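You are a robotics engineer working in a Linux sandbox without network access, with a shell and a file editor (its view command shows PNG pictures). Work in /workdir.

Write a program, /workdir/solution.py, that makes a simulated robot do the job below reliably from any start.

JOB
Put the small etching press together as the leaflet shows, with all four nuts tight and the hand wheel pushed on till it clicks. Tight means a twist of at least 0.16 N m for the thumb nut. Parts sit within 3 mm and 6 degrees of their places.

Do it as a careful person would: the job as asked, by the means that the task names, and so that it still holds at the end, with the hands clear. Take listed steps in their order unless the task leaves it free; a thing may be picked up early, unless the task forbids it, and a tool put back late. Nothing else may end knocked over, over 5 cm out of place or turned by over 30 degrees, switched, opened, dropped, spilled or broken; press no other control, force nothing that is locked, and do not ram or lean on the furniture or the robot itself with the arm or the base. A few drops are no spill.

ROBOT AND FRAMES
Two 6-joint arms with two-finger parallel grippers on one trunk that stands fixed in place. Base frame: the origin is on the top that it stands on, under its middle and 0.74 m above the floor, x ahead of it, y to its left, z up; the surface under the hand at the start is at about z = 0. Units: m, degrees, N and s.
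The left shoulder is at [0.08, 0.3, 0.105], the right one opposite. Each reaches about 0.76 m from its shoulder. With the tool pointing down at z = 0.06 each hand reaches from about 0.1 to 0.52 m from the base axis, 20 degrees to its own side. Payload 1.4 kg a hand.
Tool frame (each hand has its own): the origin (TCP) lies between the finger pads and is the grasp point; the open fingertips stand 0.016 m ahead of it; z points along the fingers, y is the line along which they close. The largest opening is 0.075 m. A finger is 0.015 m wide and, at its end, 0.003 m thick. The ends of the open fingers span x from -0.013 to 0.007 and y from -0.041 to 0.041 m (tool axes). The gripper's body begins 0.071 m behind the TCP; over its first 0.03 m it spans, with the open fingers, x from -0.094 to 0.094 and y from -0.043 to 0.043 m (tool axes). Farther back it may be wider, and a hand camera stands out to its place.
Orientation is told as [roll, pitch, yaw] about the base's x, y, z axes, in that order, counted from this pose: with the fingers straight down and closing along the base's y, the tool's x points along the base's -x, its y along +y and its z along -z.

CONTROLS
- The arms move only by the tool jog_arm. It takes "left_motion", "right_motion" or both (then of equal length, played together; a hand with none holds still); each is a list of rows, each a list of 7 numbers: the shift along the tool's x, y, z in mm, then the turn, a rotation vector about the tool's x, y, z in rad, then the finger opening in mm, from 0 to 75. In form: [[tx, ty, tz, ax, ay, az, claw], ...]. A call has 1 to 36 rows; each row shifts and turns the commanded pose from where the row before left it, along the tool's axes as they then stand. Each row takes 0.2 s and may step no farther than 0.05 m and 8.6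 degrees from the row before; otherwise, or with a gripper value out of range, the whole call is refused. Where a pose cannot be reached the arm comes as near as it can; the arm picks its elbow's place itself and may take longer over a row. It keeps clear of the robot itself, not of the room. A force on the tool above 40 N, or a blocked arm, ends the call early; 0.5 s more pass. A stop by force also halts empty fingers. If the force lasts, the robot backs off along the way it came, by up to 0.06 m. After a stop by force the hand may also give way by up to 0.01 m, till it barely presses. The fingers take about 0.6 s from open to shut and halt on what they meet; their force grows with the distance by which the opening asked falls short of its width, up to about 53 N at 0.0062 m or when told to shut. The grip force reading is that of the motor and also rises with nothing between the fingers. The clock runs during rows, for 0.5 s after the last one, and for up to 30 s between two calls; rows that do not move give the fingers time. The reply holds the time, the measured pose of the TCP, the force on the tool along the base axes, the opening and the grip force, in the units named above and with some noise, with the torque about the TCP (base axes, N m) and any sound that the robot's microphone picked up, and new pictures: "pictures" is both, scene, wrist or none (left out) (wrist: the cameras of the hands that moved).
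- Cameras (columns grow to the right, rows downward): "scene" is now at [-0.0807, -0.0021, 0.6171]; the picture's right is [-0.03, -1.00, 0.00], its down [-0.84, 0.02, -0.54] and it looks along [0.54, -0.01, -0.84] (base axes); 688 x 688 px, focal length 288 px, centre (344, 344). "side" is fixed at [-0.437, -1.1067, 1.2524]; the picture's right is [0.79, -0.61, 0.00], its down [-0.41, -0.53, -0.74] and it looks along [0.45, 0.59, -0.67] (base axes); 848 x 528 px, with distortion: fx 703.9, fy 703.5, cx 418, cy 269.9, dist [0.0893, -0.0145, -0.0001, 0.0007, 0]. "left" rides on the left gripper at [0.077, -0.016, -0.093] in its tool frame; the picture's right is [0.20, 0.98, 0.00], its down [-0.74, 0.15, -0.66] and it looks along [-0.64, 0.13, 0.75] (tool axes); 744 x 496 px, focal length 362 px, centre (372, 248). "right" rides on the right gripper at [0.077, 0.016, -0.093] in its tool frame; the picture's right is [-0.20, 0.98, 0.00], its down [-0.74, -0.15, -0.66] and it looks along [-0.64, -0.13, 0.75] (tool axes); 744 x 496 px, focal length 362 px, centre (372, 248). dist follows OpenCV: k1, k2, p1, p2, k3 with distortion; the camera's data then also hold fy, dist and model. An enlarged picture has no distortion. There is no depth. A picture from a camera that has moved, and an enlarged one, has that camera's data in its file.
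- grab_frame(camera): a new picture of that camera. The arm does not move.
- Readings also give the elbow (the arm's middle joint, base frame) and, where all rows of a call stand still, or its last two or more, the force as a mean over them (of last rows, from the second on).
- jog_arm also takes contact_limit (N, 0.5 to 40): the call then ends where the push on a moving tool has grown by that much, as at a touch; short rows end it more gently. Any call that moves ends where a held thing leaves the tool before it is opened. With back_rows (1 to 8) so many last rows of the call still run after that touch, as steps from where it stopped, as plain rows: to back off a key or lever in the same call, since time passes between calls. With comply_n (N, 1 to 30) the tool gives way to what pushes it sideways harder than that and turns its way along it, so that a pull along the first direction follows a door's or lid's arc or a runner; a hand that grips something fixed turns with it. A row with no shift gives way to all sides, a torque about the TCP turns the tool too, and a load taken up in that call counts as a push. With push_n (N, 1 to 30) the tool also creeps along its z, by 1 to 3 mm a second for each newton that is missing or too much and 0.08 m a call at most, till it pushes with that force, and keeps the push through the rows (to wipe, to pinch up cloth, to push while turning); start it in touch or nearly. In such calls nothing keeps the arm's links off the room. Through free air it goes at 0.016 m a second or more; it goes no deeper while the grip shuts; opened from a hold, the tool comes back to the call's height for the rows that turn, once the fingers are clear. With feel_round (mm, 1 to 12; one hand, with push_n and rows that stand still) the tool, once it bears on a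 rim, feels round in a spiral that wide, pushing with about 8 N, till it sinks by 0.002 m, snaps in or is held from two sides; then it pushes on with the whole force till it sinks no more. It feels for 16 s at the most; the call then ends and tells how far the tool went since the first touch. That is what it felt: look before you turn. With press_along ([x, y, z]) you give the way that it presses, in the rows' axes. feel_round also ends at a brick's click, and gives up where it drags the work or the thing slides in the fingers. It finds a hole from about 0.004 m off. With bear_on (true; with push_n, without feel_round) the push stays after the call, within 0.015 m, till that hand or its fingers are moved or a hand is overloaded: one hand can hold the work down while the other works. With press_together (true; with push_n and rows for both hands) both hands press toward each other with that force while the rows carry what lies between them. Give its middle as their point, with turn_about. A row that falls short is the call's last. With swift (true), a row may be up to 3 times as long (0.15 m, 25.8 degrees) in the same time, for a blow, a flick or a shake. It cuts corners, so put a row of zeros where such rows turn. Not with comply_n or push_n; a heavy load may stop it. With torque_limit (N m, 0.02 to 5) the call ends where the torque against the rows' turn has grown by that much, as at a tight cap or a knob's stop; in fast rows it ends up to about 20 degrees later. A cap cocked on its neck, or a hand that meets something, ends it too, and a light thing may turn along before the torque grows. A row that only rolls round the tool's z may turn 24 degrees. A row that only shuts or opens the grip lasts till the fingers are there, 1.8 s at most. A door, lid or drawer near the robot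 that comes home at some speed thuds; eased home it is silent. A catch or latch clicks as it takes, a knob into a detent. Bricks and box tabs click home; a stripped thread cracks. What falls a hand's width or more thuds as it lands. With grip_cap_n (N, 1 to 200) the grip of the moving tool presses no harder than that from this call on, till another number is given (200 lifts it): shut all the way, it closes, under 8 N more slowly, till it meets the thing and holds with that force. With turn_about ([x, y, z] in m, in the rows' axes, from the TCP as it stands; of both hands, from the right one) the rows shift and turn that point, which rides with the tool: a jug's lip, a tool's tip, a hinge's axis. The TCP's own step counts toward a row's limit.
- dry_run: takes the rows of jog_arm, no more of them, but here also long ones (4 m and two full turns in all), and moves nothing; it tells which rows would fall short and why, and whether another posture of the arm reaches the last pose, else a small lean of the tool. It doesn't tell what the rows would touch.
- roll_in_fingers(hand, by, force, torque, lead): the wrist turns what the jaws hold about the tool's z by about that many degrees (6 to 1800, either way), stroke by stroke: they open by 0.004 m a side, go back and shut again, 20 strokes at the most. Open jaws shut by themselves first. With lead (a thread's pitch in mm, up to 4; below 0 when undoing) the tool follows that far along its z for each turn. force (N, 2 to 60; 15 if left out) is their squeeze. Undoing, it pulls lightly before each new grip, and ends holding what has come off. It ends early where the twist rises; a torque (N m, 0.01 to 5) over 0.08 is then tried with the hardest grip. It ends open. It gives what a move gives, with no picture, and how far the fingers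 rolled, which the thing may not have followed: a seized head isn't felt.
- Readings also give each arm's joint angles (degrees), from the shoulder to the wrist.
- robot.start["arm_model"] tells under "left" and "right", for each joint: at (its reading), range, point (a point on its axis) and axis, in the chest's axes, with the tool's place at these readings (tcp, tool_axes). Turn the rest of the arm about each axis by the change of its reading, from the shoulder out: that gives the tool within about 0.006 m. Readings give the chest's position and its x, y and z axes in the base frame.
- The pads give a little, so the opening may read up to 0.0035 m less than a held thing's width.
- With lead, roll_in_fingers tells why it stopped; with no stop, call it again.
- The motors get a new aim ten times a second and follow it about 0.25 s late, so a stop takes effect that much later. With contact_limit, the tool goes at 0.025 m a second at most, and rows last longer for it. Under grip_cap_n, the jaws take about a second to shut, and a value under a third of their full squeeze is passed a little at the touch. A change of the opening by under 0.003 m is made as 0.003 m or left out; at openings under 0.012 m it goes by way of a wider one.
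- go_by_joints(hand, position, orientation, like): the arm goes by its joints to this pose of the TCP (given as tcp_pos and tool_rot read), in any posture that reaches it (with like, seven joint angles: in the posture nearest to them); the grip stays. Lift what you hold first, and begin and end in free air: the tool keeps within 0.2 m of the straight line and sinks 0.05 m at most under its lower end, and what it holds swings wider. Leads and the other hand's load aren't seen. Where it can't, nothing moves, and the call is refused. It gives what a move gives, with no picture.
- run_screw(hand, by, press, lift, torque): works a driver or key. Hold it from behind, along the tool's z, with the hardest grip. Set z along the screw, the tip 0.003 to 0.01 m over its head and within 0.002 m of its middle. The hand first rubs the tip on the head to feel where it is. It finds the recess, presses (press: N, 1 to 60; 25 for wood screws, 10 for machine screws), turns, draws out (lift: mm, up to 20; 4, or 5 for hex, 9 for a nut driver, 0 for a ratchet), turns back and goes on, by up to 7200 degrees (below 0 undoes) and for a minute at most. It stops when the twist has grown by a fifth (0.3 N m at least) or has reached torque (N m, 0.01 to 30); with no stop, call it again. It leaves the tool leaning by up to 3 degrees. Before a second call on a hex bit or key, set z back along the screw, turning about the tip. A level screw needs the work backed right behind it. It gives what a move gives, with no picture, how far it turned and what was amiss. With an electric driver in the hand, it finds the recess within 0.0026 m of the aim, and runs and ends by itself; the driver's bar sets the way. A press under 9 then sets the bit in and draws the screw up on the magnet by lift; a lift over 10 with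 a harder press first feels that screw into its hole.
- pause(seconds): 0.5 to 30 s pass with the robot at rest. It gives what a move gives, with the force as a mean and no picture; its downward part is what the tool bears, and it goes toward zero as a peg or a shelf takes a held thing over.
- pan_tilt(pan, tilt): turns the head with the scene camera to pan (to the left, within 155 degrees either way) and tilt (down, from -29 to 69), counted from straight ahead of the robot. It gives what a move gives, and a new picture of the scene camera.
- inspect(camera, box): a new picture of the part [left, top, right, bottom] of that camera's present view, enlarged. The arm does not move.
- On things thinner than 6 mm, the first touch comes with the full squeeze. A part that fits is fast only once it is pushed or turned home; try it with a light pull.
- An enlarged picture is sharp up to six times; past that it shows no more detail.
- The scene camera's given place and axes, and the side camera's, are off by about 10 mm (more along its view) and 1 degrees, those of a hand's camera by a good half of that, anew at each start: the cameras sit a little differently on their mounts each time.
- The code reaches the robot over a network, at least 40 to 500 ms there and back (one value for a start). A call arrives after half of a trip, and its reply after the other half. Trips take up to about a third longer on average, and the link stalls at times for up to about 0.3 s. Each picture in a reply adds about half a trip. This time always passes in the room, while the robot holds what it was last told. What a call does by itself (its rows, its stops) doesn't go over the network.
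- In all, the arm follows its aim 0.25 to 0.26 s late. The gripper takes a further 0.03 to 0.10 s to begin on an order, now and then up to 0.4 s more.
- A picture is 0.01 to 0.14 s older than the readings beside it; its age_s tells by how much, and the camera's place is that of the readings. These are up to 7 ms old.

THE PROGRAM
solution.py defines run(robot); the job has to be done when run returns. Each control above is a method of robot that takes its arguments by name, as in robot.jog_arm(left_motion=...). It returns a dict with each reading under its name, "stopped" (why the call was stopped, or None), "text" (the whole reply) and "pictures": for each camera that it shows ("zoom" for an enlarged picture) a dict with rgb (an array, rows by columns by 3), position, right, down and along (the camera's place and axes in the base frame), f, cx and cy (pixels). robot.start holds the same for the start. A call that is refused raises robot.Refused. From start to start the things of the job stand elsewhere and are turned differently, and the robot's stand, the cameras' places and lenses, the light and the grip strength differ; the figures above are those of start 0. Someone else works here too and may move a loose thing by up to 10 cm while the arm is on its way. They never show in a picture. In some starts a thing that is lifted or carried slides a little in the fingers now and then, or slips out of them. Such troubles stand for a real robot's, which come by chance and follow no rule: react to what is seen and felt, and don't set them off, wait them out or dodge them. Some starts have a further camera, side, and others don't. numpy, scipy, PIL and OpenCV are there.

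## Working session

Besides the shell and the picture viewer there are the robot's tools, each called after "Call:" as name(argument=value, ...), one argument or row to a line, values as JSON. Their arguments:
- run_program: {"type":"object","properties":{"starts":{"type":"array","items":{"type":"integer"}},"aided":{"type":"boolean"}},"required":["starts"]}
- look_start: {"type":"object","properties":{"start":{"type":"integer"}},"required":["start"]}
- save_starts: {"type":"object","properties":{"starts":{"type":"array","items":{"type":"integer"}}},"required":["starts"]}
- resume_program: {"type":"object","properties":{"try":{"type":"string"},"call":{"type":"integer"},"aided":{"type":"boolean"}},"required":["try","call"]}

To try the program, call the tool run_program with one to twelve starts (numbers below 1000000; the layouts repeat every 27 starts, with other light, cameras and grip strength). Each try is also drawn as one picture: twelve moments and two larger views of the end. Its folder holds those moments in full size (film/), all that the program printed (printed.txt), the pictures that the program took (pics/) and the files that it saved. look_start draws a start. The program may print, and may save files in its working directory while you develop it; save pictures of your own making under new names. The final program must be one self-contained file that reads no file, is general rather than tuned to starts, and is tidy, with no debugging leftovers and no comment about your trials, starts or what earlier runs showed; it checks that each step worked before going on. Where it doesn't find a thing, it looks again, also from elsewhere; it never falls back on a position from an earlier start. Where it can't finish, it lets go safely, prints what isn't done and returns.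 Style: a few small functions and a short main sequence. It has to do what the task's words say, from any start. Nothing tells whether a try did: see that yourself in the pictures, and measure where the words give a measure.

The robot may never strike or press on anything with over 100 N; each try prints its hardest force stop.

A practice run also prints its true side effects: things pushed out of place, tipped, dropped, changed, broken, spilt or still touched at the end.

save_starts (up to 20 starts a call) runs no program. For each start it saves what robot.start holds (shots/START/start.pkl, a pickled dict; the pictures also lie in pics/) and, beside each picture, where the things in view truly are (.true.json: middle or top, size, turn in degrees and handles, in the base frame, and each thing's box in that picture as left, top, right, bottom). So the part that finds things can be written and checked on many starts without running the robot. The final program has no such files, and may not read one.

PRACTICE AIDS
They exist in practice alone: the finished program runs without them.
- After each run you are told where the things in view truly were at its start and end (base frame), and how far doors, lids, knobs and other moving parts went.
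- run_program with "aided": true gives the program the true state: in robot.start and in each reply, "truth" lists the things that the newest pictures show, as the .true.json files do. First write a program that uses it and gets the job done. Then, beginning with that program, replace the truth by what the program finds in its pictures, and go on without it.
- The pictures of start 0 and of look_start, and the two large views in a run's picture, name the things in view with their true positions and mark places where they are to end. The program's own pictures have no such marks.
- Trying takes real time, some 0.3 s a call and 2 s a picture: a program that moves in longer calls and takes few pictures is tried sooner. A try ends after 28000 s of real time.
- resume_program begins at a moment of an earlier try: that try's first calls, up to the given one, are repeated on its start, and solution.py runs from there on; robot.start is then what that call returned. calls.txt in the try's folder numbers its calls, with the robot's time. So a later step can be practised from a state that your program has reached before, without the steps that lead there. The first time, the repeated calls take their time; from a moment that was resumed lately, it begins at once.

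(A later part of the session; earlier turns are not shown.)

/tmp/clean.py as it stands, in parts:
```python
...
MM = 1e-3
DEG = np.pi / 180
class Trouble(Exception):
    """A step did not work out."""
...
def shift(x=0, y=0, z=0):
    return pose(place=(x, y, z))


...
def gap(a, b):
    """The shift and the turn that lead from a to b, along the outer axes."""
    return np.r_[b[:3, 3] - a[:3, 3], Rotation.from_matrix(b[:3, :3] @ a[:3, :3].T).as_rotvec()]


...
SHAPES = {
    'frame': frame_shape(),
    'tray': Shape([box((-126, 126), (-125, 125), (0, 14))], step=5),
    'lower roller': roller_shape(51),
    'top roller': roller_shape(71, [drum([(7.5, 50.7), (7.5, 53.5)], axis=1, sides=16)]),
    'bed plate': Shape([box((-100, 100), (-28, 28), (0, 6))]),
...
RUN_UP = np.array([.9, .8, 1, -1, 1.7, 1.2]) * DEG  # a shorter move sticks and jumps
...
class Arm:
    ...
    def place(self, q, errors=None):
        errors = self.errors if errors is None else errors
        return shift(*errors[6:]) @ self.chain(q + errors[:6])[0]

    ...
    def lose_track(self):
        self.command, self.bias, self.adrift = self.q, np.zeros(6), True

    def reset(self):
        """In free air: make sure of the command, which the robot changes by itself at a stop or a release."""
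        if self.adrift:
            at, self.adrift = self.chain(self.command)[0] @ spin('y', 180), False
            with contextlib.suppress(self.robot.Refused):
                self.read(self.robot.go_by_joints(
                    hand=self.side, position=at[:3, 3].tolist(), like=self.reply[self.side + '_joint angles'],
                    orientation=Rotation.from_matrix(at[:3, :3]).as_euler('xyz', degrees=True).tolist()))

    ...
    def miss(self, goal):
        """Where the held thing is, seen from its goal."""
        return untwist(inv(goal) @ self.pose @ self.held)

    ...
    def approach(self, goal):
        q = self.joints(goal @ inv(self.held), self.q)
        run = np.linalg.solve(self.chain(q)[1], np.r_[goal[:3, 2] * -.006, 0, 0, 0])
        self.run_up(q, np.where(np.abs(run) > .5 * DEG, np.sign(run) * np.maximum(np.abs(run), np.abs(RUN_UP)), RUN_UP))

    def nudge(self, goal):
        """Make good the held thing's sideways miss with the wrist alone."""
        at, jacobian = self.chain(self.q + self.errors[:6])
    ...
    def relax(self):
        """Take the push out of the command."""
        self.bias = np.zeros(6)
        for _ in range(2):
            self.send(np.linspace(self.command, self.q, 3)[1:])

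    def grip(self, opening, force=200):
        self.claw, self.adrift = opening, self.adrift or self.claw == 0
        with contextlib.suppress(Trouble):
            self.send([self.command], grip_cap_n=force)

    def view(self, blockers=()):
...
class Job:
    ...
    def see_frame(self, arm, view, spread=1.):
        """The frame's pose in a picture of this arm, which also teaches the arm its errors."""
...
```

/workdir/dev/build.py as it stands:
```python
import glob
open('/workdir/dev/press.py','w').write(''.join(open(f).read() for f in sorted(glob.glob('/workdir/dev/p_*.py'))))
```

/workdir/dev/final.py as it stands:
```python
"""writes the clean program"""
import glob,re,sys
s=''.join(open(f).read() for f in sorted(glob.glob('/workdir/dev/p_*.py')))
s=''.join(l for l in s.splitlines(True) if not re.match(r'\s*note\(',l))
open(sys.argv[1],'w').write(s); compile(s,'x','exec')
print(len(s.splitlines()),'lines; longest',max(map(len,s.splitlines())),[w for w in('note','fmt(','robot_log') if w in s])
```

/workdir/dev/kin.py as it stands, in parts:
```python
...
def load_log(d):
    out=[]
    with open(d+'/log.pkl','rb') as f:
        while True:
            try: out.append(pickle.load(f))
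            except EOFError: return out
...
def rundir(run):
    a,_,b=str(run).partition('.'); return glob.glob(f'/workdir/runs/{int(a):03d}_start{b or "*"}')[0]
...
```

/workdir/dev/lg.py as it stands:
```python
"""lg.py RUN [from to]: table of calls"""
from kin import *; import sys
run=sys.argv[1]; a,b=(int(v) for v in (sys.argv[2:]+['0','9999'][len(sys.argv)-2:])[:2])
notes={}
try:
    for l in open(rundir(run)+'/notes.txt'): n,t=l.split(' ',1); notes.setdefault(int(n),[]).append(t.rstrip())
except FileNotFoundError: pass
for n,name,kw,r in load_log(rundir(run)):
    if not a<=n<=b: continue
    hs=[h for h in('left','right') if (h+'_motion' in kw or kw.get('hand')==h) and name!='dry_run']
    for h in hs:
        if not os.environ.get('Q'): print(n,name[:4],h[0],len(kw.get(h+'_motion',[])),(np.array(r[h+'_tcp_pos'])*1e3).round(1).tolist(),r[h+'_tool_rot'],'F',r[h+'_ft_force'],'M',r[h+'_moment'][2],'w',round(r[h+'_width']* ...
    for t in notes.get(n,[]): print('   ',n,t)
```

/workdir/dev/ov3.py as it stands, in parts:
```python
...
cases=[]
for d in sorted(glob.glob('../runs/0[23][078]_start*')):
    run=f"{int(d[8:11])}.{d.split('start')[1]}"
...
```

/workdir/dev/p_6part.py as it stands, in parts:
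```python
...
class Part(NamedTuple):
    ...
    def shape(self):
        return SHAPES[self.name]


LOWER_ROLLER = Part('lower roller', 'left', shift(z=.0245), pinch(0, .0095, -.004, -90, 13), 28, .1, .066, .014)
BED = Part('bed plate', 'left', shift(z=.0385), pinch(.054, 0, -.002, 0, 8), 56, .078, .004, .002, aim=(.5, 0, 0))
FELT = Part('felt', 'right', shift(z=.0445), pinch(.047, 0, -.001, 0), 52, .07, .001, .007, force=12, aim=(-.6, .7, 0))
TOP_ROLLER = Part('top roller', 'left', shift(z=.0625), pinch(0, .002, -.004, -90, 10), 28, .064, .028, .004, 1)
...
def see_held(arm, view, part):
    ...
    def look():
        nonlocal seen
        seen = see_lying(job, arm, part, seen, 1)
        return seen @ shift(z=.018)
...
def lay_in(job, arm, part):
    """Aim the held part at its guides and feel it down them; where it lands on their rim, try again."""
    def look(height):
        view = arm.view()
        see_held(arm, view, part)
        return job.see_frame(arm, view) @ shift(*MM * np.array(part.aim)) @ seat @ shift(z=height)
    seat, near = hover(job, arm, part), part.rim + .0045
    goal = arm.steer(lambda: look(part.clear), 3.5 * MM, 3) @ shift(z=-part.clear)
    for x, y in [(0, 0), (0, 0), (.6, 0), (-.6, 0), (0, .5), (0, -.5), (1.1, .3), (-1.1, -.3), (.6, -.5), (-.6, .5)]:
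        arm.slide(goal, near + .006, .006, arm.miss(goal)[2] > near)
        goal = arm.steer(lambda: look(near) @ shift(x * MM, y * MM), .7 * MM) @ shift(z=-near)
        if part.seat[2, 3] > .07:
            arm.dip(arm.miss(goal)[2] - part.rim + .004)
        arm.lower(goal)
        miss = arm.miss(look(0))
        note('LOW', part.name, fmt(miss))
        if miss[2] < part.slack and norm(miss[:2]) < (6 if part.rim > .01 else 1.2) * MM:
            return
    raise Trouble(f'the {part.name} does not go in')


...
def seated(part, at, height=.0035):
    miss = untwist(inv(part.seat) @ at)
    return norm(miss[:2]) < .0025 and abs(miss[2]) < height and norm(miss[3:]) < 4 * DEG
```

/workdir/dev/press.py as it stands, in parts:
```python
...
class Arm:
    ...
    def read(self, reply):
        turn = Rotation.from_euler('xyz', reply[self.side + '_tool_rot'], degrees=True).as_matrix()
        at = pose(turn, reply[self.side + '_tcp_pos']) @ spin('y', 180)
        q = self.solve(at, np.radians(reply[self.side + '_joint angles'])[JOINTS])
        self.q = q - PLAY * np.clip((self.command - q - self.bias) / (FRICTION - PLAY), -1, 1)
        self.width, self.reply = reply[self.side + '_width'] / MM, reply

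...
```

```bash
cd /workdir/dev; cat > fd.py <<'E'
from kin import *; import sys
for run in sys.argv[1:]:
    notes=open(rundir(run)+'/notes.txt').read().split('\n')
    st=[int(l.split()[0]) for l in notes if ' STATE mount' in l]
    seat=[l.split('[')[1].split(']')[0] for l in notes if 'SEAT felt' in l]
    out=[];last=None
    for n,name,kw,r in load_log(rundir(run)):
        if len(st)<3 or n<st[2] or not r.get('pictures'): continue
        T={t['name']:t for t in r.get('truth') or [] if 'yaw' in t}
        if 'felt pad' in T and 'press frame' in T:
            f,p=T['press frame'],T['felt pad']; a=np.radians(f['yaw']+180); d=(np.array(p['centre'])-f['centre'])[:2]*1e3
            cur=(round(d[0]*np.cos(a)+d[1]*np.sin(a)),round(-d[0]*np.sin(a)+d[1]*np.cos(a)),round((p['yaw']-f['yaw']+90)%180-90))
            if cur!=last: out.append(f"m{sum(n>s for s in st)}:{cur[0]},{cur[1]},{cur[2]}")
            last=cur
    print(run,seat[-1:],' '.join(out[:14]), '...',out[-1:])
E
python3 fd.py 30.59 30.63 30.64 30.65 30.66 30.67 32.81 32.82 32.84 32.85 32.88
```

```text
30.59 ['-0.6 -0.1 -0.6 | 0.2 -0.3 -0.0'] m2:-2,1,0 m3:-2,0,0 m4:-1,0,0 ... ['m4:-1,0,0']
30.63 ['-0.0 1.3 -0.2 | 0.2 -0.3 0.3'] m2:-1,2,0 m4:0,2,0 ... ['m4:0,2,0']
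30.64 ['-0.8 -0.7 -0.5 | 0.0 -0.1 -0.1'] m2:-2,0,-1 m4:-1,0,-1 m10:-1,-1,-1 ... ['m10:-1,-1,-1']
30.65 ['-0.8 -0.3 -1.2 | 0.1 -0.0 -0.2'] m2:-2,1,0 m3:-1,0,0 m5:0,0,0 m5:0,1,0 m10:0,0,0 ... ['m10:0,0,0']
30.66 ['0.4 -0.6 -1.4 | 0.2 -0.1 -0.0'] m2:0,1,0 m4:1,0,0 m6:0,0,0 m6:1,0,0 m7:0,1,0 m8:0,0,0 m10:0,-1,0 ... ['m10:0,-1,0']
30.67 ['-2.0 -0.0 -0.8 | 0.1 -0.1 0.2'] m2:-3,1,1 m4:-2,1,1 m10:-2,-1,1 m10:-2,-1,0 m10:-2,-1,1 m10:-2,0,0 ... ['m10:-2,0,0']
32.81 ['-0.6 0.5 -1.6 | -0.1 -0.3 -0.0'] m2:-1,0,0 m4:0,0,0 m5:0,1,0 m8:0,0,0 m9:0,1,0 m10:0,0,0 ... ['m10:0,0,0']
32.82 ['-1.2 1.1 -1.5 | 0.1 -0.1 0.3'] m2:-2,1,0 m4:-1,1,0 m6:-1,1,1 m6:-1,2,1 m7:-1,2,2 m9:-1,2,3 m9:-1,3,3 ... ['m9:-1,3,3']
32.84 ['-1.5 0.3 -0.9 | 0.1 -0.1 0.4'] m2:-2,1,1 m3:-2,2,1 m4:-3,2,1 m10:-3,1,1 m10:-3,0,1 m10:-3,1,1 ... ['m10:-3,1,1']
32.85 ['-1.1 0.3 -1.0 | 0.0 -0.3 0.1'] m2:-2,0,1 m3:-1,0,1 m7:-1,0,0 m8:-2,0,0 m8:-1,0,0 m8:-1,0,1 m10:-1,1,1 ... ['m10:-1,1,1']
32.88 ['-1.6 0.1 -0.6 | 0.2 -0.3 -0.0'] m2:-2,0,0 m5:-2,2,-1 m8:-2,1,-1 ... ['m8:-2,1,-1']
```

```bash
cd /workdir/dev; grep  "TROUBLE" ../runs/0{26,28,30,32}*/notes.txt | grep -v "injected" | sed 's/..\/runs\///; s/\/notes.txt//' | cut -c1-130 | head -50; echo; for r in ../runs/0{28,30,32}*; do echo $(basename $r) $(grep -h "LOW felt" $r/notes.txt | tail -1 | cut -d'[' -f2 | cut -d'|' -f1) / $(grep -h "SEAT felt" $r/notes.txt | tail -1| cut -d'[' -f2 | cut -d'|' -f1) '   bed' $(grep -h "LOW bed" $r/notes.txt | tail -1 | cut -d'[' -f2 | cut -d'|' -f1) / $(grep -h "SEAT bed" $r/notes.txt | tail -1| cut -d'[' -f2 | cut -d'|' -f1); done
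```

```text
026_start0:116 TROUBLE the left arm was stopped (stopped in row 7 (left hand): the held thing left the tool; the commanded pose is
026_start0:886 TROUBLE the hand wheel is not in the fingers
026_start0:920 TROUBLE the hand wheel is not in the fingers
026_start0:939 TROUBLE the hand wheel is not where it was
026_start2:136 TROUBLE the frame could not be brought within reach
026_start2:251 TROUBLE the frame could not be brought within reach
026_start2:366 TROUBLE the frame could not be brought within reach
026_start2:397 TROUBLE the lower roller is not where it was
026_start2:1208 TROUBLE the right arm was stopped (out of reach)
026_start2:1263 TROUBLE the hand wheel is not in the fingers
026_start2:1298 TROUBLE the hand wheel is not in the fingers
026_start2:1332 TROUBLE the hand wheel is not in the fingers
026_start4:30 TROUBLE the right arm was stopped (stopped in row 1 (right hand): the force on the tool passed its limit at 40 N (th
026_start4:156 TROUBLE the frame could not be brought within reach
026_start4:271 TROUBLE the frame could not be brought within reach
026_start4:955 TROUBLE the thumb nut is not where it was
026_start5:722 TROUBLE the thumb nut is not on its stud
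026_start5:739 TROUBLE no thumb nut is to be seen
026_start5:755 TROUBLE no thumb nut is to be seen
026_start5:771 TROUBLE no thumb nut is to be seen
026_start6:140 TROUBLE the frame could not be brought within reach
026_start6:255 TROUBLE the frame could not be brought within reach
026_start6:370 TROUBLE the frame could not be brought within reach
026_start6:623 TROUBLE the felt does not go in
026_start6:778 TROUBLE the felt does not go in
026_start6:920 TROUBLE the felt does not go in
026_start6:1016 TROUBLE the felt does not go in
028_start5:568 TROUBLE the thumb nut is not where it was
028_start5:587 TROUBLE the thumb nut is not where it was
028_start5:921 TROUBLE the right arm was stopped (out of reach)
028_start5:940 TROUBLE the right arm was stopped (out of reach)
028_start5:958 TROUBLE the right arm was stopped (out of reach)
028_start5:974 TROUBLE the right arm was stopped (out of reach)
028_start5:993 TROUBLE the right arm was stopped (out of reach)
028_start5:1015 TROUBLE the right arm was stopped (out of reach)
028_start7:39 TROUBLE the left arm was stopped (out of reach)
028_start8:511 TROUBLE the thumb nut is not where it was
028_start9:1144 TROUBLE the hand wheel does not go in
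030_start63:36 TROUBLE the left arm was stopped (out of reach)
030_start63:460 TROUBLE the bearing bar does not go in
030_start64:83 TROUBLE the left arm was stopped (stopped in row 1 (left hand): the arm was blocked; the commanded pose is now the 
030_start64:761 TROUBLE the thumb nut is not where it was
030_start65:460 TROUBLE the thumb nut is not where it was
030_start66:52 TROUBLE the left arm was stopped (stopped in row 1 (left hand): the arm was blocked; the commanded pose is now the 
030_start67:36 TROUBLE the left arm was stopped (out of reach)
032_start82:936 TROUBLE no hand wheel is to be seen
032_start82:983 TROUBLE no hand wheel is to be seen
032_start82:1030 TROUBLE no hand wheel is to be seen
032_start82:1077 TROUBLE no hand wheel is to be seen
032_start82:1124 TROUBLE no hand wheel is to be seen

028_start2 1.0 -0.3 1.2 / 0.8 -0.1 -0.8    bed 0.8 0.9 -0.8 / 0.5 0.8 -1.3
028_start5 -1.4 -0.5 3.6 / -1.7 -0.4 -0.6    bed -1.2 -0.3 -0.8 / -1.2 -0.1 -2.2
028_start6 -0.2 0.2 2.9 / -0.2 -0.1 -1.1    bed -0.9 1.0 -0.7 / -0.7 1.0 -1.9
028_start7 -0.1 0.3 2.8 / -0.3 0.4 -0.5    bed -1.0 -0.3 -0.7 / -0.8 -0.3 -1.6
028_start8 -1.0 0.2 4.2 / -1.0 0.4 -0.7    bed 0.2 0.2 0.0 / 0.1 0.2 -1.3
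028_start9 -0.0 -0.5 4.1 / -0.1 -0.6 -1.4    bed -0.6 0.3 -0.8 / -0.6 0.3 -1.2
030_start59 -0.3 -0.2 3.0 / -0.6 -0.1 -0.6    bed -0.2 -1.2 -0.5 / -0.3 -0.9 -1.7
030_start63 0.1 1.0 1.6 / -0.0 1.3 -0.2    bed 0.3 -1.0 -0.8 / 0.4 -0.7 -2.3
030_start64 -0.3 -0.8 3.1 / -0.8 -0.7 -0.5    bed -0.2 -0.2 -0.8 / -0.4 -0.4 -1.0
030_start65 -0.6 -0.4 2.4 / -0.8 -0.3 -1.2    bed -0.2 -0.0 -0.6 / -0.5 0.1 -1.7
030_start66 0.7 -0.6 2.6 / 0.4 -0.6 -1.4    bed 0.4 -0.6 0.2 / 0.2 -0.3 -1.7
030_start67 -1.1 -0.1 1.3 / -2.0 -0.0 -0.8    bed -0.8 0.5 -0.7 / -1.1 0.2 -0.9
032_start81 0.1 -0.2 1.2 / -0.6 0.5 -1.6    bed / -1.2 0.4 -0.8
032_start82 -0.2 0.3 1.5 / -1.2 1.1 -1.5    bed 0.0 -0.2 -0.6 / 0.4 -0.1 -1.2
032_start84 -0.8 -0.5 -0.7 / -1.5 0.3 -0.9    bed -0.7 0.0 -0.2 / -0.6 -0.4 -0.5
032_start85 -0.0 -0.4 3.1 / -1.1 0.3 -1.0    bed -0.2 -0.8 -0.6 / -0.4 -1.1 -0.8
032_start87 -0.3 -1.0 2.6 / -0.7 -0.3 -1.1    bed 1.0 -0.3 -0.5 / 1.0 -0.7 -0.9
032_start88 -0.9 -0.6 2.9 / -1.6 0.1 -0.6    bed 0.6 -0.8 -0.0 / 0.7 -0.7 -1.7
```

```bash
cd /workdir/dev; cat > dr.py <<'E'
from kin import *; import sys,re,glob
name=sys.argv[1]
for d in sorted(sum((glob.glob(f'/workdir/runs/0{r}_*') for r in sys.argv[2:]),[])):
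    L=[l for l in open(d+'/notes.txt') if 'STEER' in l or 'LOW ' in l]
    log={n:r for n,_,kw,r in load_log(d) if 'right_tool_rot' in r}
    out=[]
    for a,b in zip(L,L[1:]):
        if 'LOW '+name in b and 'STEER' in a:
            f=lambda l:np.array([float(v) for v in re.findall(r'-?\d+\.\d',l.split('[')[1])])
            n=int(b.split()[0]); n=max(k for k in log if k<=n); side='left' if name in('bed','lower','top','hand') else 'right'
            out.append(f"h{log[n][side+'_tool_rot'][2]:.0f} {np.round(f(b)[:2]-f(a)[:2],1)} z{f(b)[2]}")
    print(d[-11:],' | '.join(out[:5]))
E
python3 dr.py felt 28 30 32; python3 dr.py bed 28 30 32; grep -n "aim\|FELT =" ../runs/030_start63/press.py | head -12 | cut -c1-170
```

```text
/028_start2 h-3 [ 2.8 -0.2] z1.3 | h-3 [ 0.5 -0.5] z1.2
/028_start5 h0 [-0.8 -0.7] z3.6
/028_start6 h-2 [ 0.  -0.3] z2.9
/028_start7 h-4 [0.6 0.3] z2.8
/028_start8 h-1 [0.1 0.1] z4.2
/028_start9 h-1 [0. 0.] z4.1
030_start59 h0 [ 0.3 -0.4] z3.0
030_start63 h0 [-0.2  2.4] z1.8 | h0 [0.5 0.8] z1.6
030_start64 h0 [ 0.  -0.3] z3.1
030_start65 h1 [-0.2 -0.3] z2.4
030_start66 h0 [ 0.1 -0.8] z2.6
030_start67 h-2 [-1.  0.] z1.3
032_start81 h-0 [0.2 0.3] z1.2
032_start82 h-4 [-0.5  0.2] z1.5
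032_start84 h6 [1.2 1.6] z-0.5 | h6 [-1.  -0.5] z-0.7
032_start85 h2 [-0.2 -0.8] z3.1
032_start87 h-1 [-0.7 -0.7] z2.6
032_start88 h-1 [-0.4 -0.3] z2.9
/028_start2 h4 [0.3 0.8] z-0.8
/028_start5 h4 [-2.6 -0.3] z-0.8 | h3 [-1.7 -0.7] z-0.8
/028_start6 h-0 [-0.6  0.8] z-0.7
/028_start7 h-1 [-1.5 -0.7] z-0.7 | h-0 [-0.7 -0.3] z-0.7
/028_start8 h5 [ 0.6 -0.2] z0.0
/028_start9 h-2 [-0.6  0.2] z-0.8
030_start59 h4 [-0.3 -1.8] z-0.5
030_start63 h1 [ 0.7 -1.1] z-0.8
030_start64 h-0 [ 0.2 -0.7] z-0.8
030_start65 h-1 [-0.7 -0.5] z-0.6
030_start66 h-4 [-2.2 -0.7] z-0.6 | h-4 [-2.  -0.4] z-0.5 | h-4 [ 0.3 -0.4] z0.2
030_start67 h-2 [-0.7  1.2] z-0.7
032_start81 
032_start82 h-1 [ 0.  -0.6] z-0.6
032_start84 h0 [-0.8  0.2] z-0.2
032_start85 h-4 [ 0.2 -0.3] z-0.6
032_start87 h1 [ 1.  -0.7] z-0.5
032_start88 h4 [ 1.5 -2. ] z0.4 | h4 [-0.8 -0.8] z-0.6 | h4 [ 0.1 -0.8] z-0.0
362:        self.command = self.aim = self.q
493:        self.aim = np.where(idle, self.aim, self.command - lead - self.bias)
523:        self.run_up(np.where(moves, self.aim + .6 * change, self.q), RUN_UP * moves)
947:FELT = Part('felt', 'right', shift(-.0006, .0007, .0445), pinch(.047, 0, -.001, 0), 52, .07, .001, .007, force=12)
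```

```bash
cd /workdir/dev; python3 fd.py 28.2 28.5 28.6 28.7 28.8 28.9; grep -n "FELT =\|BED =" ../runs/028_start2/press.py ../runs/030_start63/press.py | cut -c1-170; grep -h -A3 "036 \|^36 " /dev/null; python3 lg.py 30.63 33 37 | cut -c1-250 | grep -v "follow miss"; python3 lg.py 30.64 80 84 | cut -c1-220| grep -v "follow miss"
```

```text
28.2 ['0.8 -0.1 -0.8 | -0.0 -0.3 -0.4'] m2:1,0,-1 m3:1,0,0 m4:2,0,0 m4:2,0,-1 m5:2,1,0 m6:2,1,-1 m9:2,0,-1 m10:2,0,0 m10:2,0,-1 m10:2,-1,0 ... ['m10:2,-1,0']
28.5 ['-1.7 -0.4 -0.6 | -0.0 -0.1 -0.0'] m2:-1,-1,0 m4:0,-1,0 m6:0,0,0 ... ['m6:0,0,0']
28.6 ['-0.2 -0.1 -1.1 | 0.1 -0.1 -0.4'] m2:-1,0,0 m4:0,0,0 m4:0,-1,0 m5:1,-1,0 m5:1,0,0 m10:1,-2,-1 ... ['m10:1,-2,-1']
28.7 ['-0.3 0.4 -0.5 | 0.3 -0.2 -0.1'] m2:0,1,0 m4:1,1,0 m6:0,1,0 m6:1,1,0 m7:0,1,0 m10:0,0,0 m10:1,-1,0 m10:0,0,0 ... ['m10:0,0,0']
28.8 ['-1.0 0.4 -0.7 | 0.1 -0.0 -0.3'] m2:-2,0,0 m4:-1,0,0 m4:-1,-1,0 m10:0,-1,0 ... ['m10:0,-1,0']
28.9 ['-0.1 -0.6 -1.4 | 0.1 -0.1 -0.0'] m2:0,0,0 m4:1,0,0 m10:1,-1,0 m10:1,0,0 ... ['m10:1,0,0']
../runs/028_start2/press.py:937:BED = Part('bed plate', 'left', shift(z=.0385), pinch(.054, 0, -.002, 0, 8), 56, .078, .004, .002)
../runs/028_start2/press.py:938:FELT = Part('felt', 'right', shift(z=.0445), pinch(.047, 0, -.001, 0), 52, .07, .001, .007, force=12)
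../runs/030_start63/press.py:946:BED = Part('bed plate', 'left', shift(.0005, 0, .0385), pinch(.054, 0, -.002, 0, 8), 56, .078, .004, .002)
../runs/030_start63/press.py:947:FELT = Part('felt', 'right', shift(-.0006, .0007, .0445), pinch(.047, 0, -.001, 0), 52, .07, .001, .007, force=12)
33 jog_ l 2 [116.5, -22.3, 33.7] [-1.1, 1.3, -90.7] F [7.9, 5.2, -9.8] M -0.04 w 9.9 56   
34 jog_ l 2 [116.5, -22.4, 33.7] [-1.1, 1.3, -90.7] F [8.0, 4.6, -8.8] M -0.04 w 9.9 56   
35 jog_ l 1 [103.1, -21.9, 35.8] [-4.7, 1.5, -90.8] F [7.1, 4.5, -7.5] M -0.02 w 40.8 4   
36 jog_ l 8 [101.5, -21.8, 40.7] [-5.1, 1.7, -90.7] F [8.2, 1.6, -9.2] M -0.06 w 40.8 5   ["left hand out of reach, approached as far as the arm can: row 1 (row 1: the arm would meet the robot's body; short by 0.011 m and 1.0 degrees)"]
    36 TROUBLE the left arm was stopped (out of reach)
37 jog_ l 2 [101.7, -21.7, 41.4] [-5.2, 1.7, -90.7] F [8.6, 2.1, -8.6] M 0.01 w 40.8 5   
80 jog_ l 2 [111.8, -22.6, 34.0] [-1.2, -0.3, -92.7] F [-0.8, 1.2, -1.1] M 0.13 w 10.0 52   ['stops so far: 1']
81 jog_ l 2 [111.4, -22.8, 34.0] [-1.2, -0.3, -92.7] F [0.1, 1.4, 0.0] M 0.12 w 10.0 52   ['stops so far: 1']
82 jog_ l 1 [111.3, -22.6, 34.1] [-1.2, -0.3, -92.8] F [-0.5, 3.1, -0.8] M 0.07 w 40.0 0   ['stops so far: 1']
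83 jog_ l 8 [110.6, -21.0, 138.2] [-1.0, -3.7, -92.9] F [0.2, 0.4, -5.0] M 0.07 w 40.0 0   ['stops so far: 1']
    83 TROUBLE the left arm was stopped (stopped in row 1 (left hand): the arm was blocked; the commanded pose is now the measured one)
84 jog_ l 2 [111.2, -20.9, 137.9] [-0.8, -3.6, -92.9] F [1.1, -3.6, 1.6] M 0.0 w 40.0 0   ['stops so far: 1']
```

```bash
cd /workdir/dev; cat > fm2.py <<'E'
import re,glob,numpy as np,sys
A=[];B=[]
for d in sorted(sum((glob.glob(f'/workdir/runs/0{r}_*') for r in sys.argv[1:]),[])):
    L=[l for l in open(d+'/notes.txt') if 'STEER' in l or 'follow miss' in l or 'GRASP' in l]
    f=lambda l:np.array([float(v) for v in re.findall(r'-?\d+\.\d',l.split('[')[1])])
    for a,b in zip(L,L[1:]):
        if 'STEER' in a and 'follow' in b: A.append((np.linalg.norm(f(b)[:3]),d[-7:],b.split()[0],f(b)[:3].tolist()))
        if 'GRASP' in b: B.append((f(b)[2],d[-7:],b.strip()[:60]))
print(len(A),np.quantile([a[0] for a in A],[.5,.9,.99]))
for a in sorted(A)[-22:]: print(round(a[0],1),*a[1:])
for b in sorted(B)[-6:]: print(b)
E
python3 fm2.py 28 30 32
```

```text
1862 [1.44568323 3.16322563 9.36866631]
8.9 _start9 1115 [-3.0, 6.6, -5.1]
8.9 start59 845 [-4.1, 3.9, 6.9]
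9.2 start84 515 [-3.0, 6.6, 5.6]
9.7 start65 1018 [-1.5, -4.6, -8.4]
9.8 start59 880 [-4.6, -4.0, -7.7]
10.0 _start7 1264 [-1.7, -3.8, -9.1]
10.2 _start9 1048 [-2.5, 7.6, -6.3]
10.7 _start9 1132 [-3.3, 7.9, -6.5]
11.3 _start9 1068 [-3.0, 7.7, -7.7]
11.5 _start9 1078 [-3.3, 7.9, -7.7]
13.3 _start5 1015 [2.0, 0.8, 13.1]
13.5 start84 513 [-7.8, 8.2, 7.3]
17.4 start84 370 [-2.9, -4.8, 16.5]
17.5 start84 407 [-3.0, -2.0, 17.1]
17.7 start84 405 [-2.9, -3.3, 17.1]
18.2 start84 399 [-2.3, -1.6, 18.0]
18.2 start84 366 [-4.2, -6.3, 16.6]
18.4 start84 403 [-2.4, -2.6, 18.1]
18.6 start84 401 [-2.5, -2.0, 18.3]
18.6 start84 362 [-2.9, -4.9, 17.7]
18.9 start84 364 [-3.0, -4.9, 18.0]
19.1 start84 368 [-3.0, -5.0, 18.2]
(np.float64(2.6), '_start7', '897 GRASP thumb nut [-1.0 -2.1 2.6 | 0.2 0.6 0.0]')
(np.float64(2.7), 'start84', '445 GRASP felt [0.4 -0.7 2.7 | 0.1 -0.2 0.2]')
(np.float64(3.4), 'start59', '846 GRASP hand wheel [-7.1 6.9 3.4 | 1.5 1.7 -0.4]')
(np.float64(3.7), 'start84', '326 GRASP felt [-3.3 -5.3 3.7 | -2.0 0.4 -0.4]')
(np.float64(4.0), 'start87', '214 GRASP bed plate [3.8 2.2 4.0 | 0.8 -0.3 -0.2]')
(np.float64(6.1), 'start84', '805 GRASP thumb nut [0.3 -0.9 6.1 | -0.3 -0.2 -0.2]')
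```

```bash
cd /workdir/dev; python3 lg.py 32.84 508 521 | cut -c1-140 | grep -v "match"; python3 lg.py 30.59 838 848 | cut -c1-140 | grep -v match
```

```text
508 jog_ l 6 [321.6, 256.3, 53.3] [0.0, -9.7, -2.6] F [-0.1, 0.3, -8.5] M -0.05 w 27.4 51   ['stops so far: 2, the hardest at 40 N']
    508    follow miss [-3.2 1.8 -5.5 | 0.2 0.7 0.2] dq [-0.25  0.27  1.05 -0.6   0.03 -0.07] bias [ 2.6 -2.2 -2.9  2.1  1.2  2.1]
    509 HELD [2.4 -0.0 -3.1 | 0.3 -0.7 -0.1]
510 jog_ l 7 [319.2, 256.9, 137.7] [0.1, -9.4, -2.6] F [-7.4, 2.0, -8.1] M 0.02 w 27.4 51   ['stops so far: 2, the hardest at 40 N']
    510    follow miss [-1.2 0.4 -1.3 | 0.1 0.2 0.0] dq [-0.01 -0.11  0.42 -0.12  0.08  0.  ] bias [ 2.6 -2.2 -3.2  2.1  1.2  2.1]
511 jog_ l 18 [180.1, -20.0, 146.1] [-0.7, -12.7, -91.0] F [-2.9, 9.0, -8.3] M 0.07 w 27.4 51   ['stops so far: 2, the hardest at 40 N']
    511    follow miss [-16.4 6.7 6.8 | -1.7 1.6 -0.6] dq [ 1.11 -3.67  3.13 -0.51 -1.96  0.86] bias [ 2.  -1.5 -3.9  2.4  1.9  1.6]
    512 STEER [-15.1 7.0 5.4 | -1.4 0.9 -0.4]
513 jog_ l 11 [186.6, -19.4, 147.8] [-0.1, -12.1, -90.3] F [1.6, 0.3, 0.1] M -0.12 w 27.4 51   ['stops so far: 2, the hardest at 40 N']
    513    follow miss [-7.8 8.2 7.3 | -0.8 0.4 0.6] dq [ 0.35 -2.84  1.99  0.22 -0.51  1.  ] bias [ 1.8 -0.8 -4.6  2.3  2.2  1. ]
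    514 STEER [-9.3 7.7 7.1 | -0.9 0.7 -0.0]
515 jog_ l 11 [192.3, -20.5, 146.4] [0.4, -12.2, -90.4] F [1.6, -0.4, 0.8] M -0.1 w 27.4 51   ['stops so far: 2, the hardest at 40 N']
    515    follow miss [-3.0 6.6 5.6 | -1.1 0.1 -0.0] dq [-0.2  -2.5   1.93 -0.38 -0.57 -0.12] bias [ 1.9 -0.1 -5.3  2.5  2.5  1.1]
    516 STEER [-3.7 5.9 5.7 | -1.1 0.2 -0.0]
517 jog_ l 10 [193.2, -22.5, 145.3] [0.7, -11.8, -90.2] F [1.5, -0.5, 0.2] M -0.1 w 27.4 52   ['stops so far: 2, the hardest at 40 N']
    517    follow miss [-3.2 3.7 4.7 | -0.7 -0.1 0.2] dq [ 0.17 -1.69  1.1  -0.16 -0.09  0.42] bias [ 1.8  0.6 -6.   2.6  2.6  0.8]
519 jog_ l 8 [194.7, -27.1, 120.1] [0.7, -11.5, -90.4] F [0.8, 0.9, -0.6] M 0.07 w 27.4 51   ['stops so far: 2, the hardest at 40 N']
    519    follow miss [-1.3 -0.5 5.0 | -0.5 -0.2 0.1] dq [ 0.22 -0.51 -0.47  0.44  0.05  0.31] bias [ 1.8  0.9 -5.7  2.4  2.6  0.8]
    520 STEER [-1.0 0.0 10.2 | -0.4 -0.1 0.2]
521 jog_ l 9 [193.2, -27.4, 110.4] [0.6, -11.1, -90.8] F [0.5, 2.5, -0.8] M -0.14 w 27.4 52   ['stops so far: 2, the hardest at 40 N']
    521    follow miss [-2.4 -0.1 0.5 | -0.1 0.1 -0.4] dq [ 0.34 -0.23  0.18  0.01 -0.07 -0.02] bias [ 1.6  1.1 -5.8  2.4  2.6  0.8]
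838 jog_ l 4 [155.6, 70.3, 111.8] [-2.2, 34.1, 1.1] F [-4.9, 5.6, -2.0] M 0.12 w 67.2 0   
    838    follow miss [1.5 0.2 -0.9 | -0.0 -0.5 -0.2] dq [-0.05  0.03 -0.1  -0.23  0.37 -0.09] bias [-0.1 -0.  -0.9  0.5 -0.4 -0.2]
840 jog_ l 5 [170.2, 84.1, 71.2] [0.2, 36.3, 2.8] F [-1.3, -1.4, 3.8] M 0.14 w 67.2 0   
    840    follow miss [1.4 1.5 -0.9 | -0.1 -0.1 0.4] dq [-0.51 -0.13  0.34 -0.3   0.04 -0.06] bias [ 0.2  0.1 -1.1  0.7 -0.4 -0.1]
841 jog_ l 3 [167.2, 82.4, 55.3] [0.2, 36.4, 2.0] F [0.7, 0.7, 3.1] M 0.06 w 67.2 0   
    841    follow miss [-0.5 0.6 -0.3 | -0.0 -0.0 -0.2] dq [ 0.03 -0.09  0.2  -0.11  0.05 -0.13] bias [ 0.2  0.1 -1.3  0.8 -0.4 -0.1]
    842 STEER [-0.4 1.4 5.5 | 0.1 -0.5 -0.2]
843 jog_ l 10 [168.2, 80.4, 49.4] [-0.1, 36.7, 1.7] F [1.2, 1.4, 3.6] M -0.03 w 67.2 0   
    843    follow miss [0.3 -0.9 -0.2 | -0.3 -0.1 -0.4] dq [ 0.15  0.08 -0.19 -0.08 -0.01 -0.3 ] bias [ 0.1  0.1 -1.1  0.8 -0.4  0. ]
    844 STEER [0.4 -0.6 -0.4 | -0.0 0.0 -0.4]
845 jog_ l 8 [163.8, 84.3, 38.6] [1.2, 37.8, 2.5] F [1.1, 2.5, 7.1] M 0.14 w 66.8 0   
    845    follow miss [-4.1 3.9 6.9 | 1.1 1.1 -0.0] dq [ 0.01 -0.57  0.02  2.07  0.09  0.01] bias [ 0.1  0.1 -1.1  0.8 -0.4  0. ]
846 jog_ l 6 [161.3, 87.1, 35.1] [1.9, 38.4, 2.9] F [-0.7, 1.9, 6.7] M 0.2 w 66.8 0   
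    846    follow miss [-2.2 2.8 6.9 | 0.5 0.6 -0.0] dq [-0.13 -0.75 -0.09  1.71  0.05 -0.14] bias [ 0.1  0.1 -1.1  0.8 -0.4  0. ]
    846 GRASP hand wheel [-7.1 6.9 3.4 | 1.5 1.7 -0.4]
847 jog_ l 1 [161.3, 86.6, 33.3] [1.6, 38.3, 2.7] F [-0.6, 1.1, 6.8] M -0.18 w 54.2 51   
848 jog_ l 5 [164.4, 84.1, 62.6] [1.1, 37.9, 2.4] F [0.7, 0.0, -4.1] M 0.03 w 54.2 51   
    848    follow miss [2.4 -2.2 -1.7 | -0.3 -0.4 0.0] dq [ 0.    0.4  -0.48 -0.42 -0.01  0.03] bias [ 0.1 -0.2 -0.9  1.1 -0.4  0. ]
```

```bash
cd /workdir/dev; python3 - <<'E'
from kin import *
import re
run='32.84'
notes={}
for l in open(rundir(run)+'/notes.txt'): n,t=l.split(' ',1); notes.setdefault(int(n),[]).append(t.rstrip())
for n,name,kw,r in load_log(rundir(run)):
    if 205<=n<=510 and ('left_motion' in kw or kw.get('hand')=='left') and name!='dry_run':
        b=[t.split('bias')[1] for t in notes.get(n,[]) if 'bias' in t]
        if n<226 or n>272 and n<500 or n%4==0: print(n,name[:5],len(kw.get('left_motion',[])),(np.array(r['left_tcp_pos'])*1e3).round().tolist(),round(r['left_width']*1e3),b[-1:] ,(r['stopped'] or '')[:40])
E
```

```text
205 jog_a 1 [450.0, 187.0, 23.0] 56 [] 
206 jog_a 6 [452.0, 187.0, 51.0] 56 [' [ 0.2 -0.7  0.  -0.3  0.2  0.1]'] 
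208 jog_a 7 [454.0, 187.0, 108.0] 0 [' [0. 0. 0. 0. 0. 0.]'] stopped in row 5 (left hand): the held t
209 jog_a 2 [454.0, 187.0, 107.0] 0 [] 
210 jog_a 2 [454.0, 187.0, 107.0] 0 [] 
211 jog_a 1 [454.0, 187.0, 107.0] 12 [] 
212 jog_a 6 [454.0, 186.0, 146.0] 12 [' [0. 0. 0. 0. 0. 0.]'] 
216 go_by 0 [454.0, 186.0, 146.0] 12 [] 
217 jog_a 36 [102.0, 569.0, 154.0] 12 [] 
218 jog_a 4 [80.0, 563.0, 153.0] 12 [' [ 0.2  0.1 -0.3  0.  -0.2  0.1]'] 
224 jog_a 1 [80.0, 563.0, 153.0] 67 [] 
232 jog_a 9 [450.0, 299.0, 44.0] 67 [' [-0.  -0.3 -0.1 -0.4 -0.1 -0.2]'] 
236 jog_a 10 [452.0, 297.0, 44.0] 67 [' [-0.  -0.3 -0.1 -0.3 -0.  -0.2]'] 
240 jog_a 9 [452.0, 295.0, 44.0] 67 [' [ 0.1 -0.2  0.1 -0.4  0.1 -0.1]'] 
244 jog_a 5 [452.0, 295.0, 51.0] 55 [' [ 0.1 -0.5 -0.1  0.   0.1 -0.1]'] 
272 jog_a 2 [244.0, -26.0, 57.0] 55 [] 
273 jog_a 2 [244.0, -26.0, 57.0] 55 [] 
274 jog_a 1 [245.0, -26.0, 58.0] 68 [] 
275 jog_a 8 [246.0, -28.0, 116.0] 68 [' [0. 0. 0. 0. 0. 0.]'] 
277 jog_a 4 [248.0, -30.0, 146.0] 68 [' [0.  0.  0.4 0.1 0.  0. ]'] 
278 go_by 0 [247.0, -29.0, 146.0] 68 [] 
279 jog_a 36 [93.0, 562.0, 151.0] 68 [] 
280 jog_a 3 [83.0, 563.0, 152.0] 68 [' [-0.1 -0.2  0.1 -0.1 -0.   0.1]'] 
300 jog_a 2 [82.0, 562.0, 149.0] 68 [] 
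301 jog_a 2 [82.0, 562.0, 148.0] 68 [] 
302 jog_a 3 [82.0, 562.0, 148.0] 68 [' [0. 0. 0. 0. 0. 0.]'] 
307 jog_a 4 [82.0, 567.0, 153.0] 68 [' [0.  0.  0.2 0.  0.  0. ]'] 
335 jog_a 2 [83.0, 571.0, 156.0] 68 [] 
336 jog_a 2 [83.0, 571.0, 155.0] 68 [] 
337 jog_a 3 [83.0, 571.0, 155.0] 68 [' [0. 0. 0. 0. 0. 0.]'] 
342 jog_a 4 [84.0, 566.0, 152.0] 68 [' [0.  0.  0.1 0.  0.  0. ]'] 
373 jog_a 2 [83.0, 566.0, 147.0] 68 [] 
374 jog_a 2 [82.0, 568.0, 145.0] 68 [] 
375 jog_a 3 [82.0, 568.0, 144.0] 68 [' [0. 0. 0. 0. 0. 0.]'] 
379 jog_a 4 [81.0, 568.0, 147.0] 68 [' [ 0.  -0.7  0.   0.  -0.7  0. ]'] 
410 jog_a 2 [79.0, 571.0, 140.0] 68 [] 
411 jog_a 2 [75.0, 574.0, 132.0] 68 [] 
412 jog_a 4 [74.0, 582.0, 142.0] 68 [' [0. 0. 0. 0. 0. 0.]'] 
416 jog_a 5 [80.0, 569.0, 144.0] 68 [' [ 0.  -0.7  0.4  0.  -0.7  0. ]'] 
492 jog_a 1 [82.0, 565.0, 145.0] 39 [] 
494 jog_a 27 [304.0, 268.0, 130.0] 39 [' [ 0.7 -0.9 -0.3  0.7 -0.7  0.7]'] 
495 jog_a 4 [302.0, 265.0, 91.0] 39 [' [ 1.4 -0.9 -1.   0.9  0.   1.4]'] 
497 jog_a 5 [316.0, 260.0, 76.0] 39 [' [ 2.1 -1.3 -1.7  1.4  0.7  1.8]'] 
498 jog_a 4 [318.0, 258.0, 46.0] 39 [' [ 2.3 -1.9 -2.   1.4  0.9  1.8]'] 
500 jog_a 10 [319.0, 256.0, 48.0] 39 [' [ 2.6 -1.9 -2.3  1.4  1.2  2.2]'] 
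504 jog_a 9 [325.0, 255.0, 47.0] 39 [' [ 2.6 -2.1 -2.3  1.7  1.2  2.1]'] 
508 jog_a 6 [322.0, 256.0, 53.0] 27 [' [ 2.6 -2.2 -2.9  2.1  1.2  2.1]'] 
```

```bash
cd /workdir/dev; cat > mv.py <<'E'
"""jumps of things lying low between pictures, far from both hands' paths"""
from kin import *; import sys,glob,re
for d in sorted(sum((glob.glob(f'/workdir/runs/0{r}_*') for r in sys.argv[1:]),[])):
    last={}; near={}; out=[]; bmax=0
    for n,name,kw,r in load_log(d):
        hands=[np.array(r[h+'_tcp_pos']) for h in('left','right') if h+'_tcp_pos' in r]
        for k,c in last.items():
            if any(np.linalg.norm(h-c)<.11 and h[2]<.075 for h in hands): near[k]=True
        if not r.get('pictures'): continue
        T=[t for t in r.get('truth') or [] if 'yaw' in t]; names=[t['name'] for t in T]
        for t in T:
            k=t['name']
            if k in('thumb nut','bearing bar') or 'tray' in k: continue
            c=np.array(t['centre'])
            if k in last and np.linalg.norm(c-last[k])>.012 and not near.get(k) and last[k][2]<.052 and c[2]<.052: out.append((n,k,(last[k]*1e3).round().tolist(),(c*1e3).round().tolist()))
            last[k]=c; near[k]=any(np.linalg.norm(h-c)<.11 and h[2]<.075 for h in hands)
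    B=[max(abs(float(v)) for v in re.findall(r'-?\d+\.\d*',l.split('bias')[1])) for l in open(d+'/notes.txt') if 'bias' in l]
    print(d[-11:],'bias',np.quantile(B,[.9,.99,1]).round(1),out[:3])
E
python3 mv.py 26 28 30 32 | cut -c1-250
```

```text
/026_start0 bias [1.1 2.  2.6] [(127, 'bed plate', [449.0, 313.0, 41.0], [476.0, 332.0, 16.0]), (870, 'hand wheel', [258.0, -311.0, 48.0], [382.0, -16.0, 15.0])]
/026_start1 bias [1.  1.3 1.3] [(827, 'hand wheel', [304.0, -385.0, 49.0], [350.0, -10.0, 15.0])]
/026_start2 bias [0.9 1.7 3.4] [(1252, 'hand wheel', [189.0, -281.0, 44.0], [398.0, -29.0, 15.0]), (1344, 'felt pad', [233.0, -18.0, 47.0], [243.0, -25.0, 47.0])]
/026_start4 bias [1.  1.6 1.6] [(1120, 'hand wheel', [208.0, -395.0, 44.0], [379.0, 106.0, 20.0])]
/026_start5 bias [0.9 1.  1.1] []
/026_start6 bias [2.6 2.9 3.1] []
/028_start2 bias [0.8 1.3 1.4] [(975, 'hand wheel', [188.0, -281.0, 45.0], [156.0, 143.0, 15.0])]
/028_start5 bias [0.8 1.  1. ] []
/028_start6 bias [1.  1.3 1.5] [(314, 'hand wheel', [300.0, -360.0, 20.0], [363.0, -352.0, 20.0]), (972, 'hand wheel', [366.0, -354.0, 45.0], [173.0, 119.0, 15.0])]
/028_start7 bias [1.  1.3 1.7] [(1229, 'hand wheel', [232.0, -389.0, 47.0], [183.0, 102.0, 15.0])]
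/028_start8 bias [1.  1.4 2. ] [(1048, 'hand wheel', [280.0, -360.0, 49.0], [159.0, 124.0, 15.0])]
/028_start9 bias [1.2 1.4 1.5] [(1015, 'hand wheel', [222.0, -259.0, 45.0], [154.0, 129.0, 15.0])]
030_start59 bias [0.9 1.1 1.3] [(839, 'hand wheel', [186.0, -306.0, 43.0], [167.0, 84.0, 15.0])]
030_start63 bias [1.  1.3 1.5] [(1145, 'hand wheel', [222.0, -259.0, 46.0], [181.0, 128.0, 15.0])]
030_start64 bias [0.9 1.1 1.6] [(925, 'hand wheel', [214.0, -341.0, 47.0], [154.0, 123.0, 15.0])]
030_start65 bias [0.9 1.2 1.5] [(968, 'hand wheel', [112.0, -160.0, 47.0], [169.0, 122.0, 15.0])]
030_start66 bias [0.9 1.2 1.4] [(956, 'hand wheel', [212.0, -335.0, 46.0], [167.0, 120.0, 15.0])]
030_start67 bias [1.  1.9 1.9] [(885, 'hand wheel', [300.0, -384.0, 47.0], [173.0, 123.0, 15.0])]
032_start81 bias [1.  1.2 1.4] [(849, 'hand wheel', [260.0, -312.0, 49.0], [192.0, 126.0, 15.0])]
032_start82 bias [0.8 1.1 1.2] [(872, 'hand wheel', [303.0, -384.0, 48.0], [152.0, 126.0, 15.0])]
032_start84 bias [1.3 5.8 6. ] [(220, 'bed plate', [449.0, 250.0, 42.0], [456.0, 246.0, 16.0]), (311, 'felt pad', [295.0, -240.0, 47.0], [230.0, -111.0, 6.0]), (1200, 'hand wheel', [304.0, -361.0, 51.0], [166.0, 118.0, 15.0])]
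032_start85 bias [0.9 1.1 1.3] [(909, 'hand wheel', [209.0, -393.0, 45.0], [162.0, 121.0, 15.0])]
032_start87 bias [0.9 1.1 1.1] [(194, 'bed plate', [441.0, 260.0, 40.0], [337.0, 9.0, 3.0])]
032_start88 bias [0.9 1.1 1.1] [(122, 'lower roller', [313.0, 152.0, 42.0], [266.0, 47.0, 19.0]), (305, 'top roller', [308.0, 226.0, 42.0], [233.0, 108.0, 14.0])]
```

```bash
cd /workdir/dev; mkdir -p old32; cp p_*.py old32/; python3 - <<'E'
import re
def sub(f,a,b):
    s=open(f).read(); assert s.count(a)==1,(f,a,s.count(a)); open(f,'w').write(s.replace(a,b))
sub('p_6part.py',"force=12, aim=(-.6, .7, 0))","force=12, aim=(0, .3, 0))")
sub('p_6part.py',"aim=(.5, 0, 0))","aim=(.5, .3, 0))")
sub('p_6part.py','''    def look(height):
        view = arm.view()
        see_held(arm, view, part)
        return job.see_frame(arm, view) @ shift(*MM * np.array(part.aim)) @ seat @ shift(z=height)
''','''    def look(height, aim=part.aim):
        view = arm.view()
        see_held(arm, view, part)
        return job.see_frame(arm, view) @ shift(*MM * np.array(aim)) @ seat @ shift(z=height)
''')
sub('p_6part.py',"miss = arm.miss(look(0))","miss = arm.miss(look(0, (0, 0, 0)))")
sub('p_6part.py',"(6 if part.rim > .01 else 1.2) * MM:","(6 if part.guided else 1.2) * MM:")
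sub('p_6part.py','''        return SHAPES[self.name]
''','''        return SHAPES[self.name]

    @property
    def guided(self):
        return self.rim > .01
''')
sub('p_6part.py',"return norm(miss[:2]) < .0025 and","return norm(miss[:2]) < (2.5 if part.guided else 1.8) * MM and")
sub('p_3arm.py','''np.abs(RUN_UP)), RUN_UP))
''','''np.abs(RUN_UP)), RUN_UP))
        if norm(gap(self.pose, self.place(q))[:3]) > .014:
            raise Trouble(f'the {self.side} hand is held up')
''')
sub('p_3arm.py','''        if self.adrift:
            at, self.adrift''','''        if np.abs(self.bias).max() > 2.2 * DEG:
            self.lose_track()
        if self.adrift:
            at, self.adrift''')
sub('p_9main.py','''        with contextlib.suppress(Trouble):
            arm.relax()
''','''        arm.adrift = True
        with contextlib.suppress(Trouble):
            arm.relax()
''')
E
python3 build.py; python3 final.py /tmp/clean.py; awk 'length>125{print FILENAME": "FNR": "length}' p_*.py
```

```text
1326 lines; longest 137 []
p_1geo.py: 172: 126
p_2vis.py: 115: 131
p_3arm.py: 100: 132
p_4find.py: 62: 127
p_4find.py: 89: 130
p_4find.py: 101: 137
p_5job.py: 82: 172
p_5job.py: 127: 126
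```

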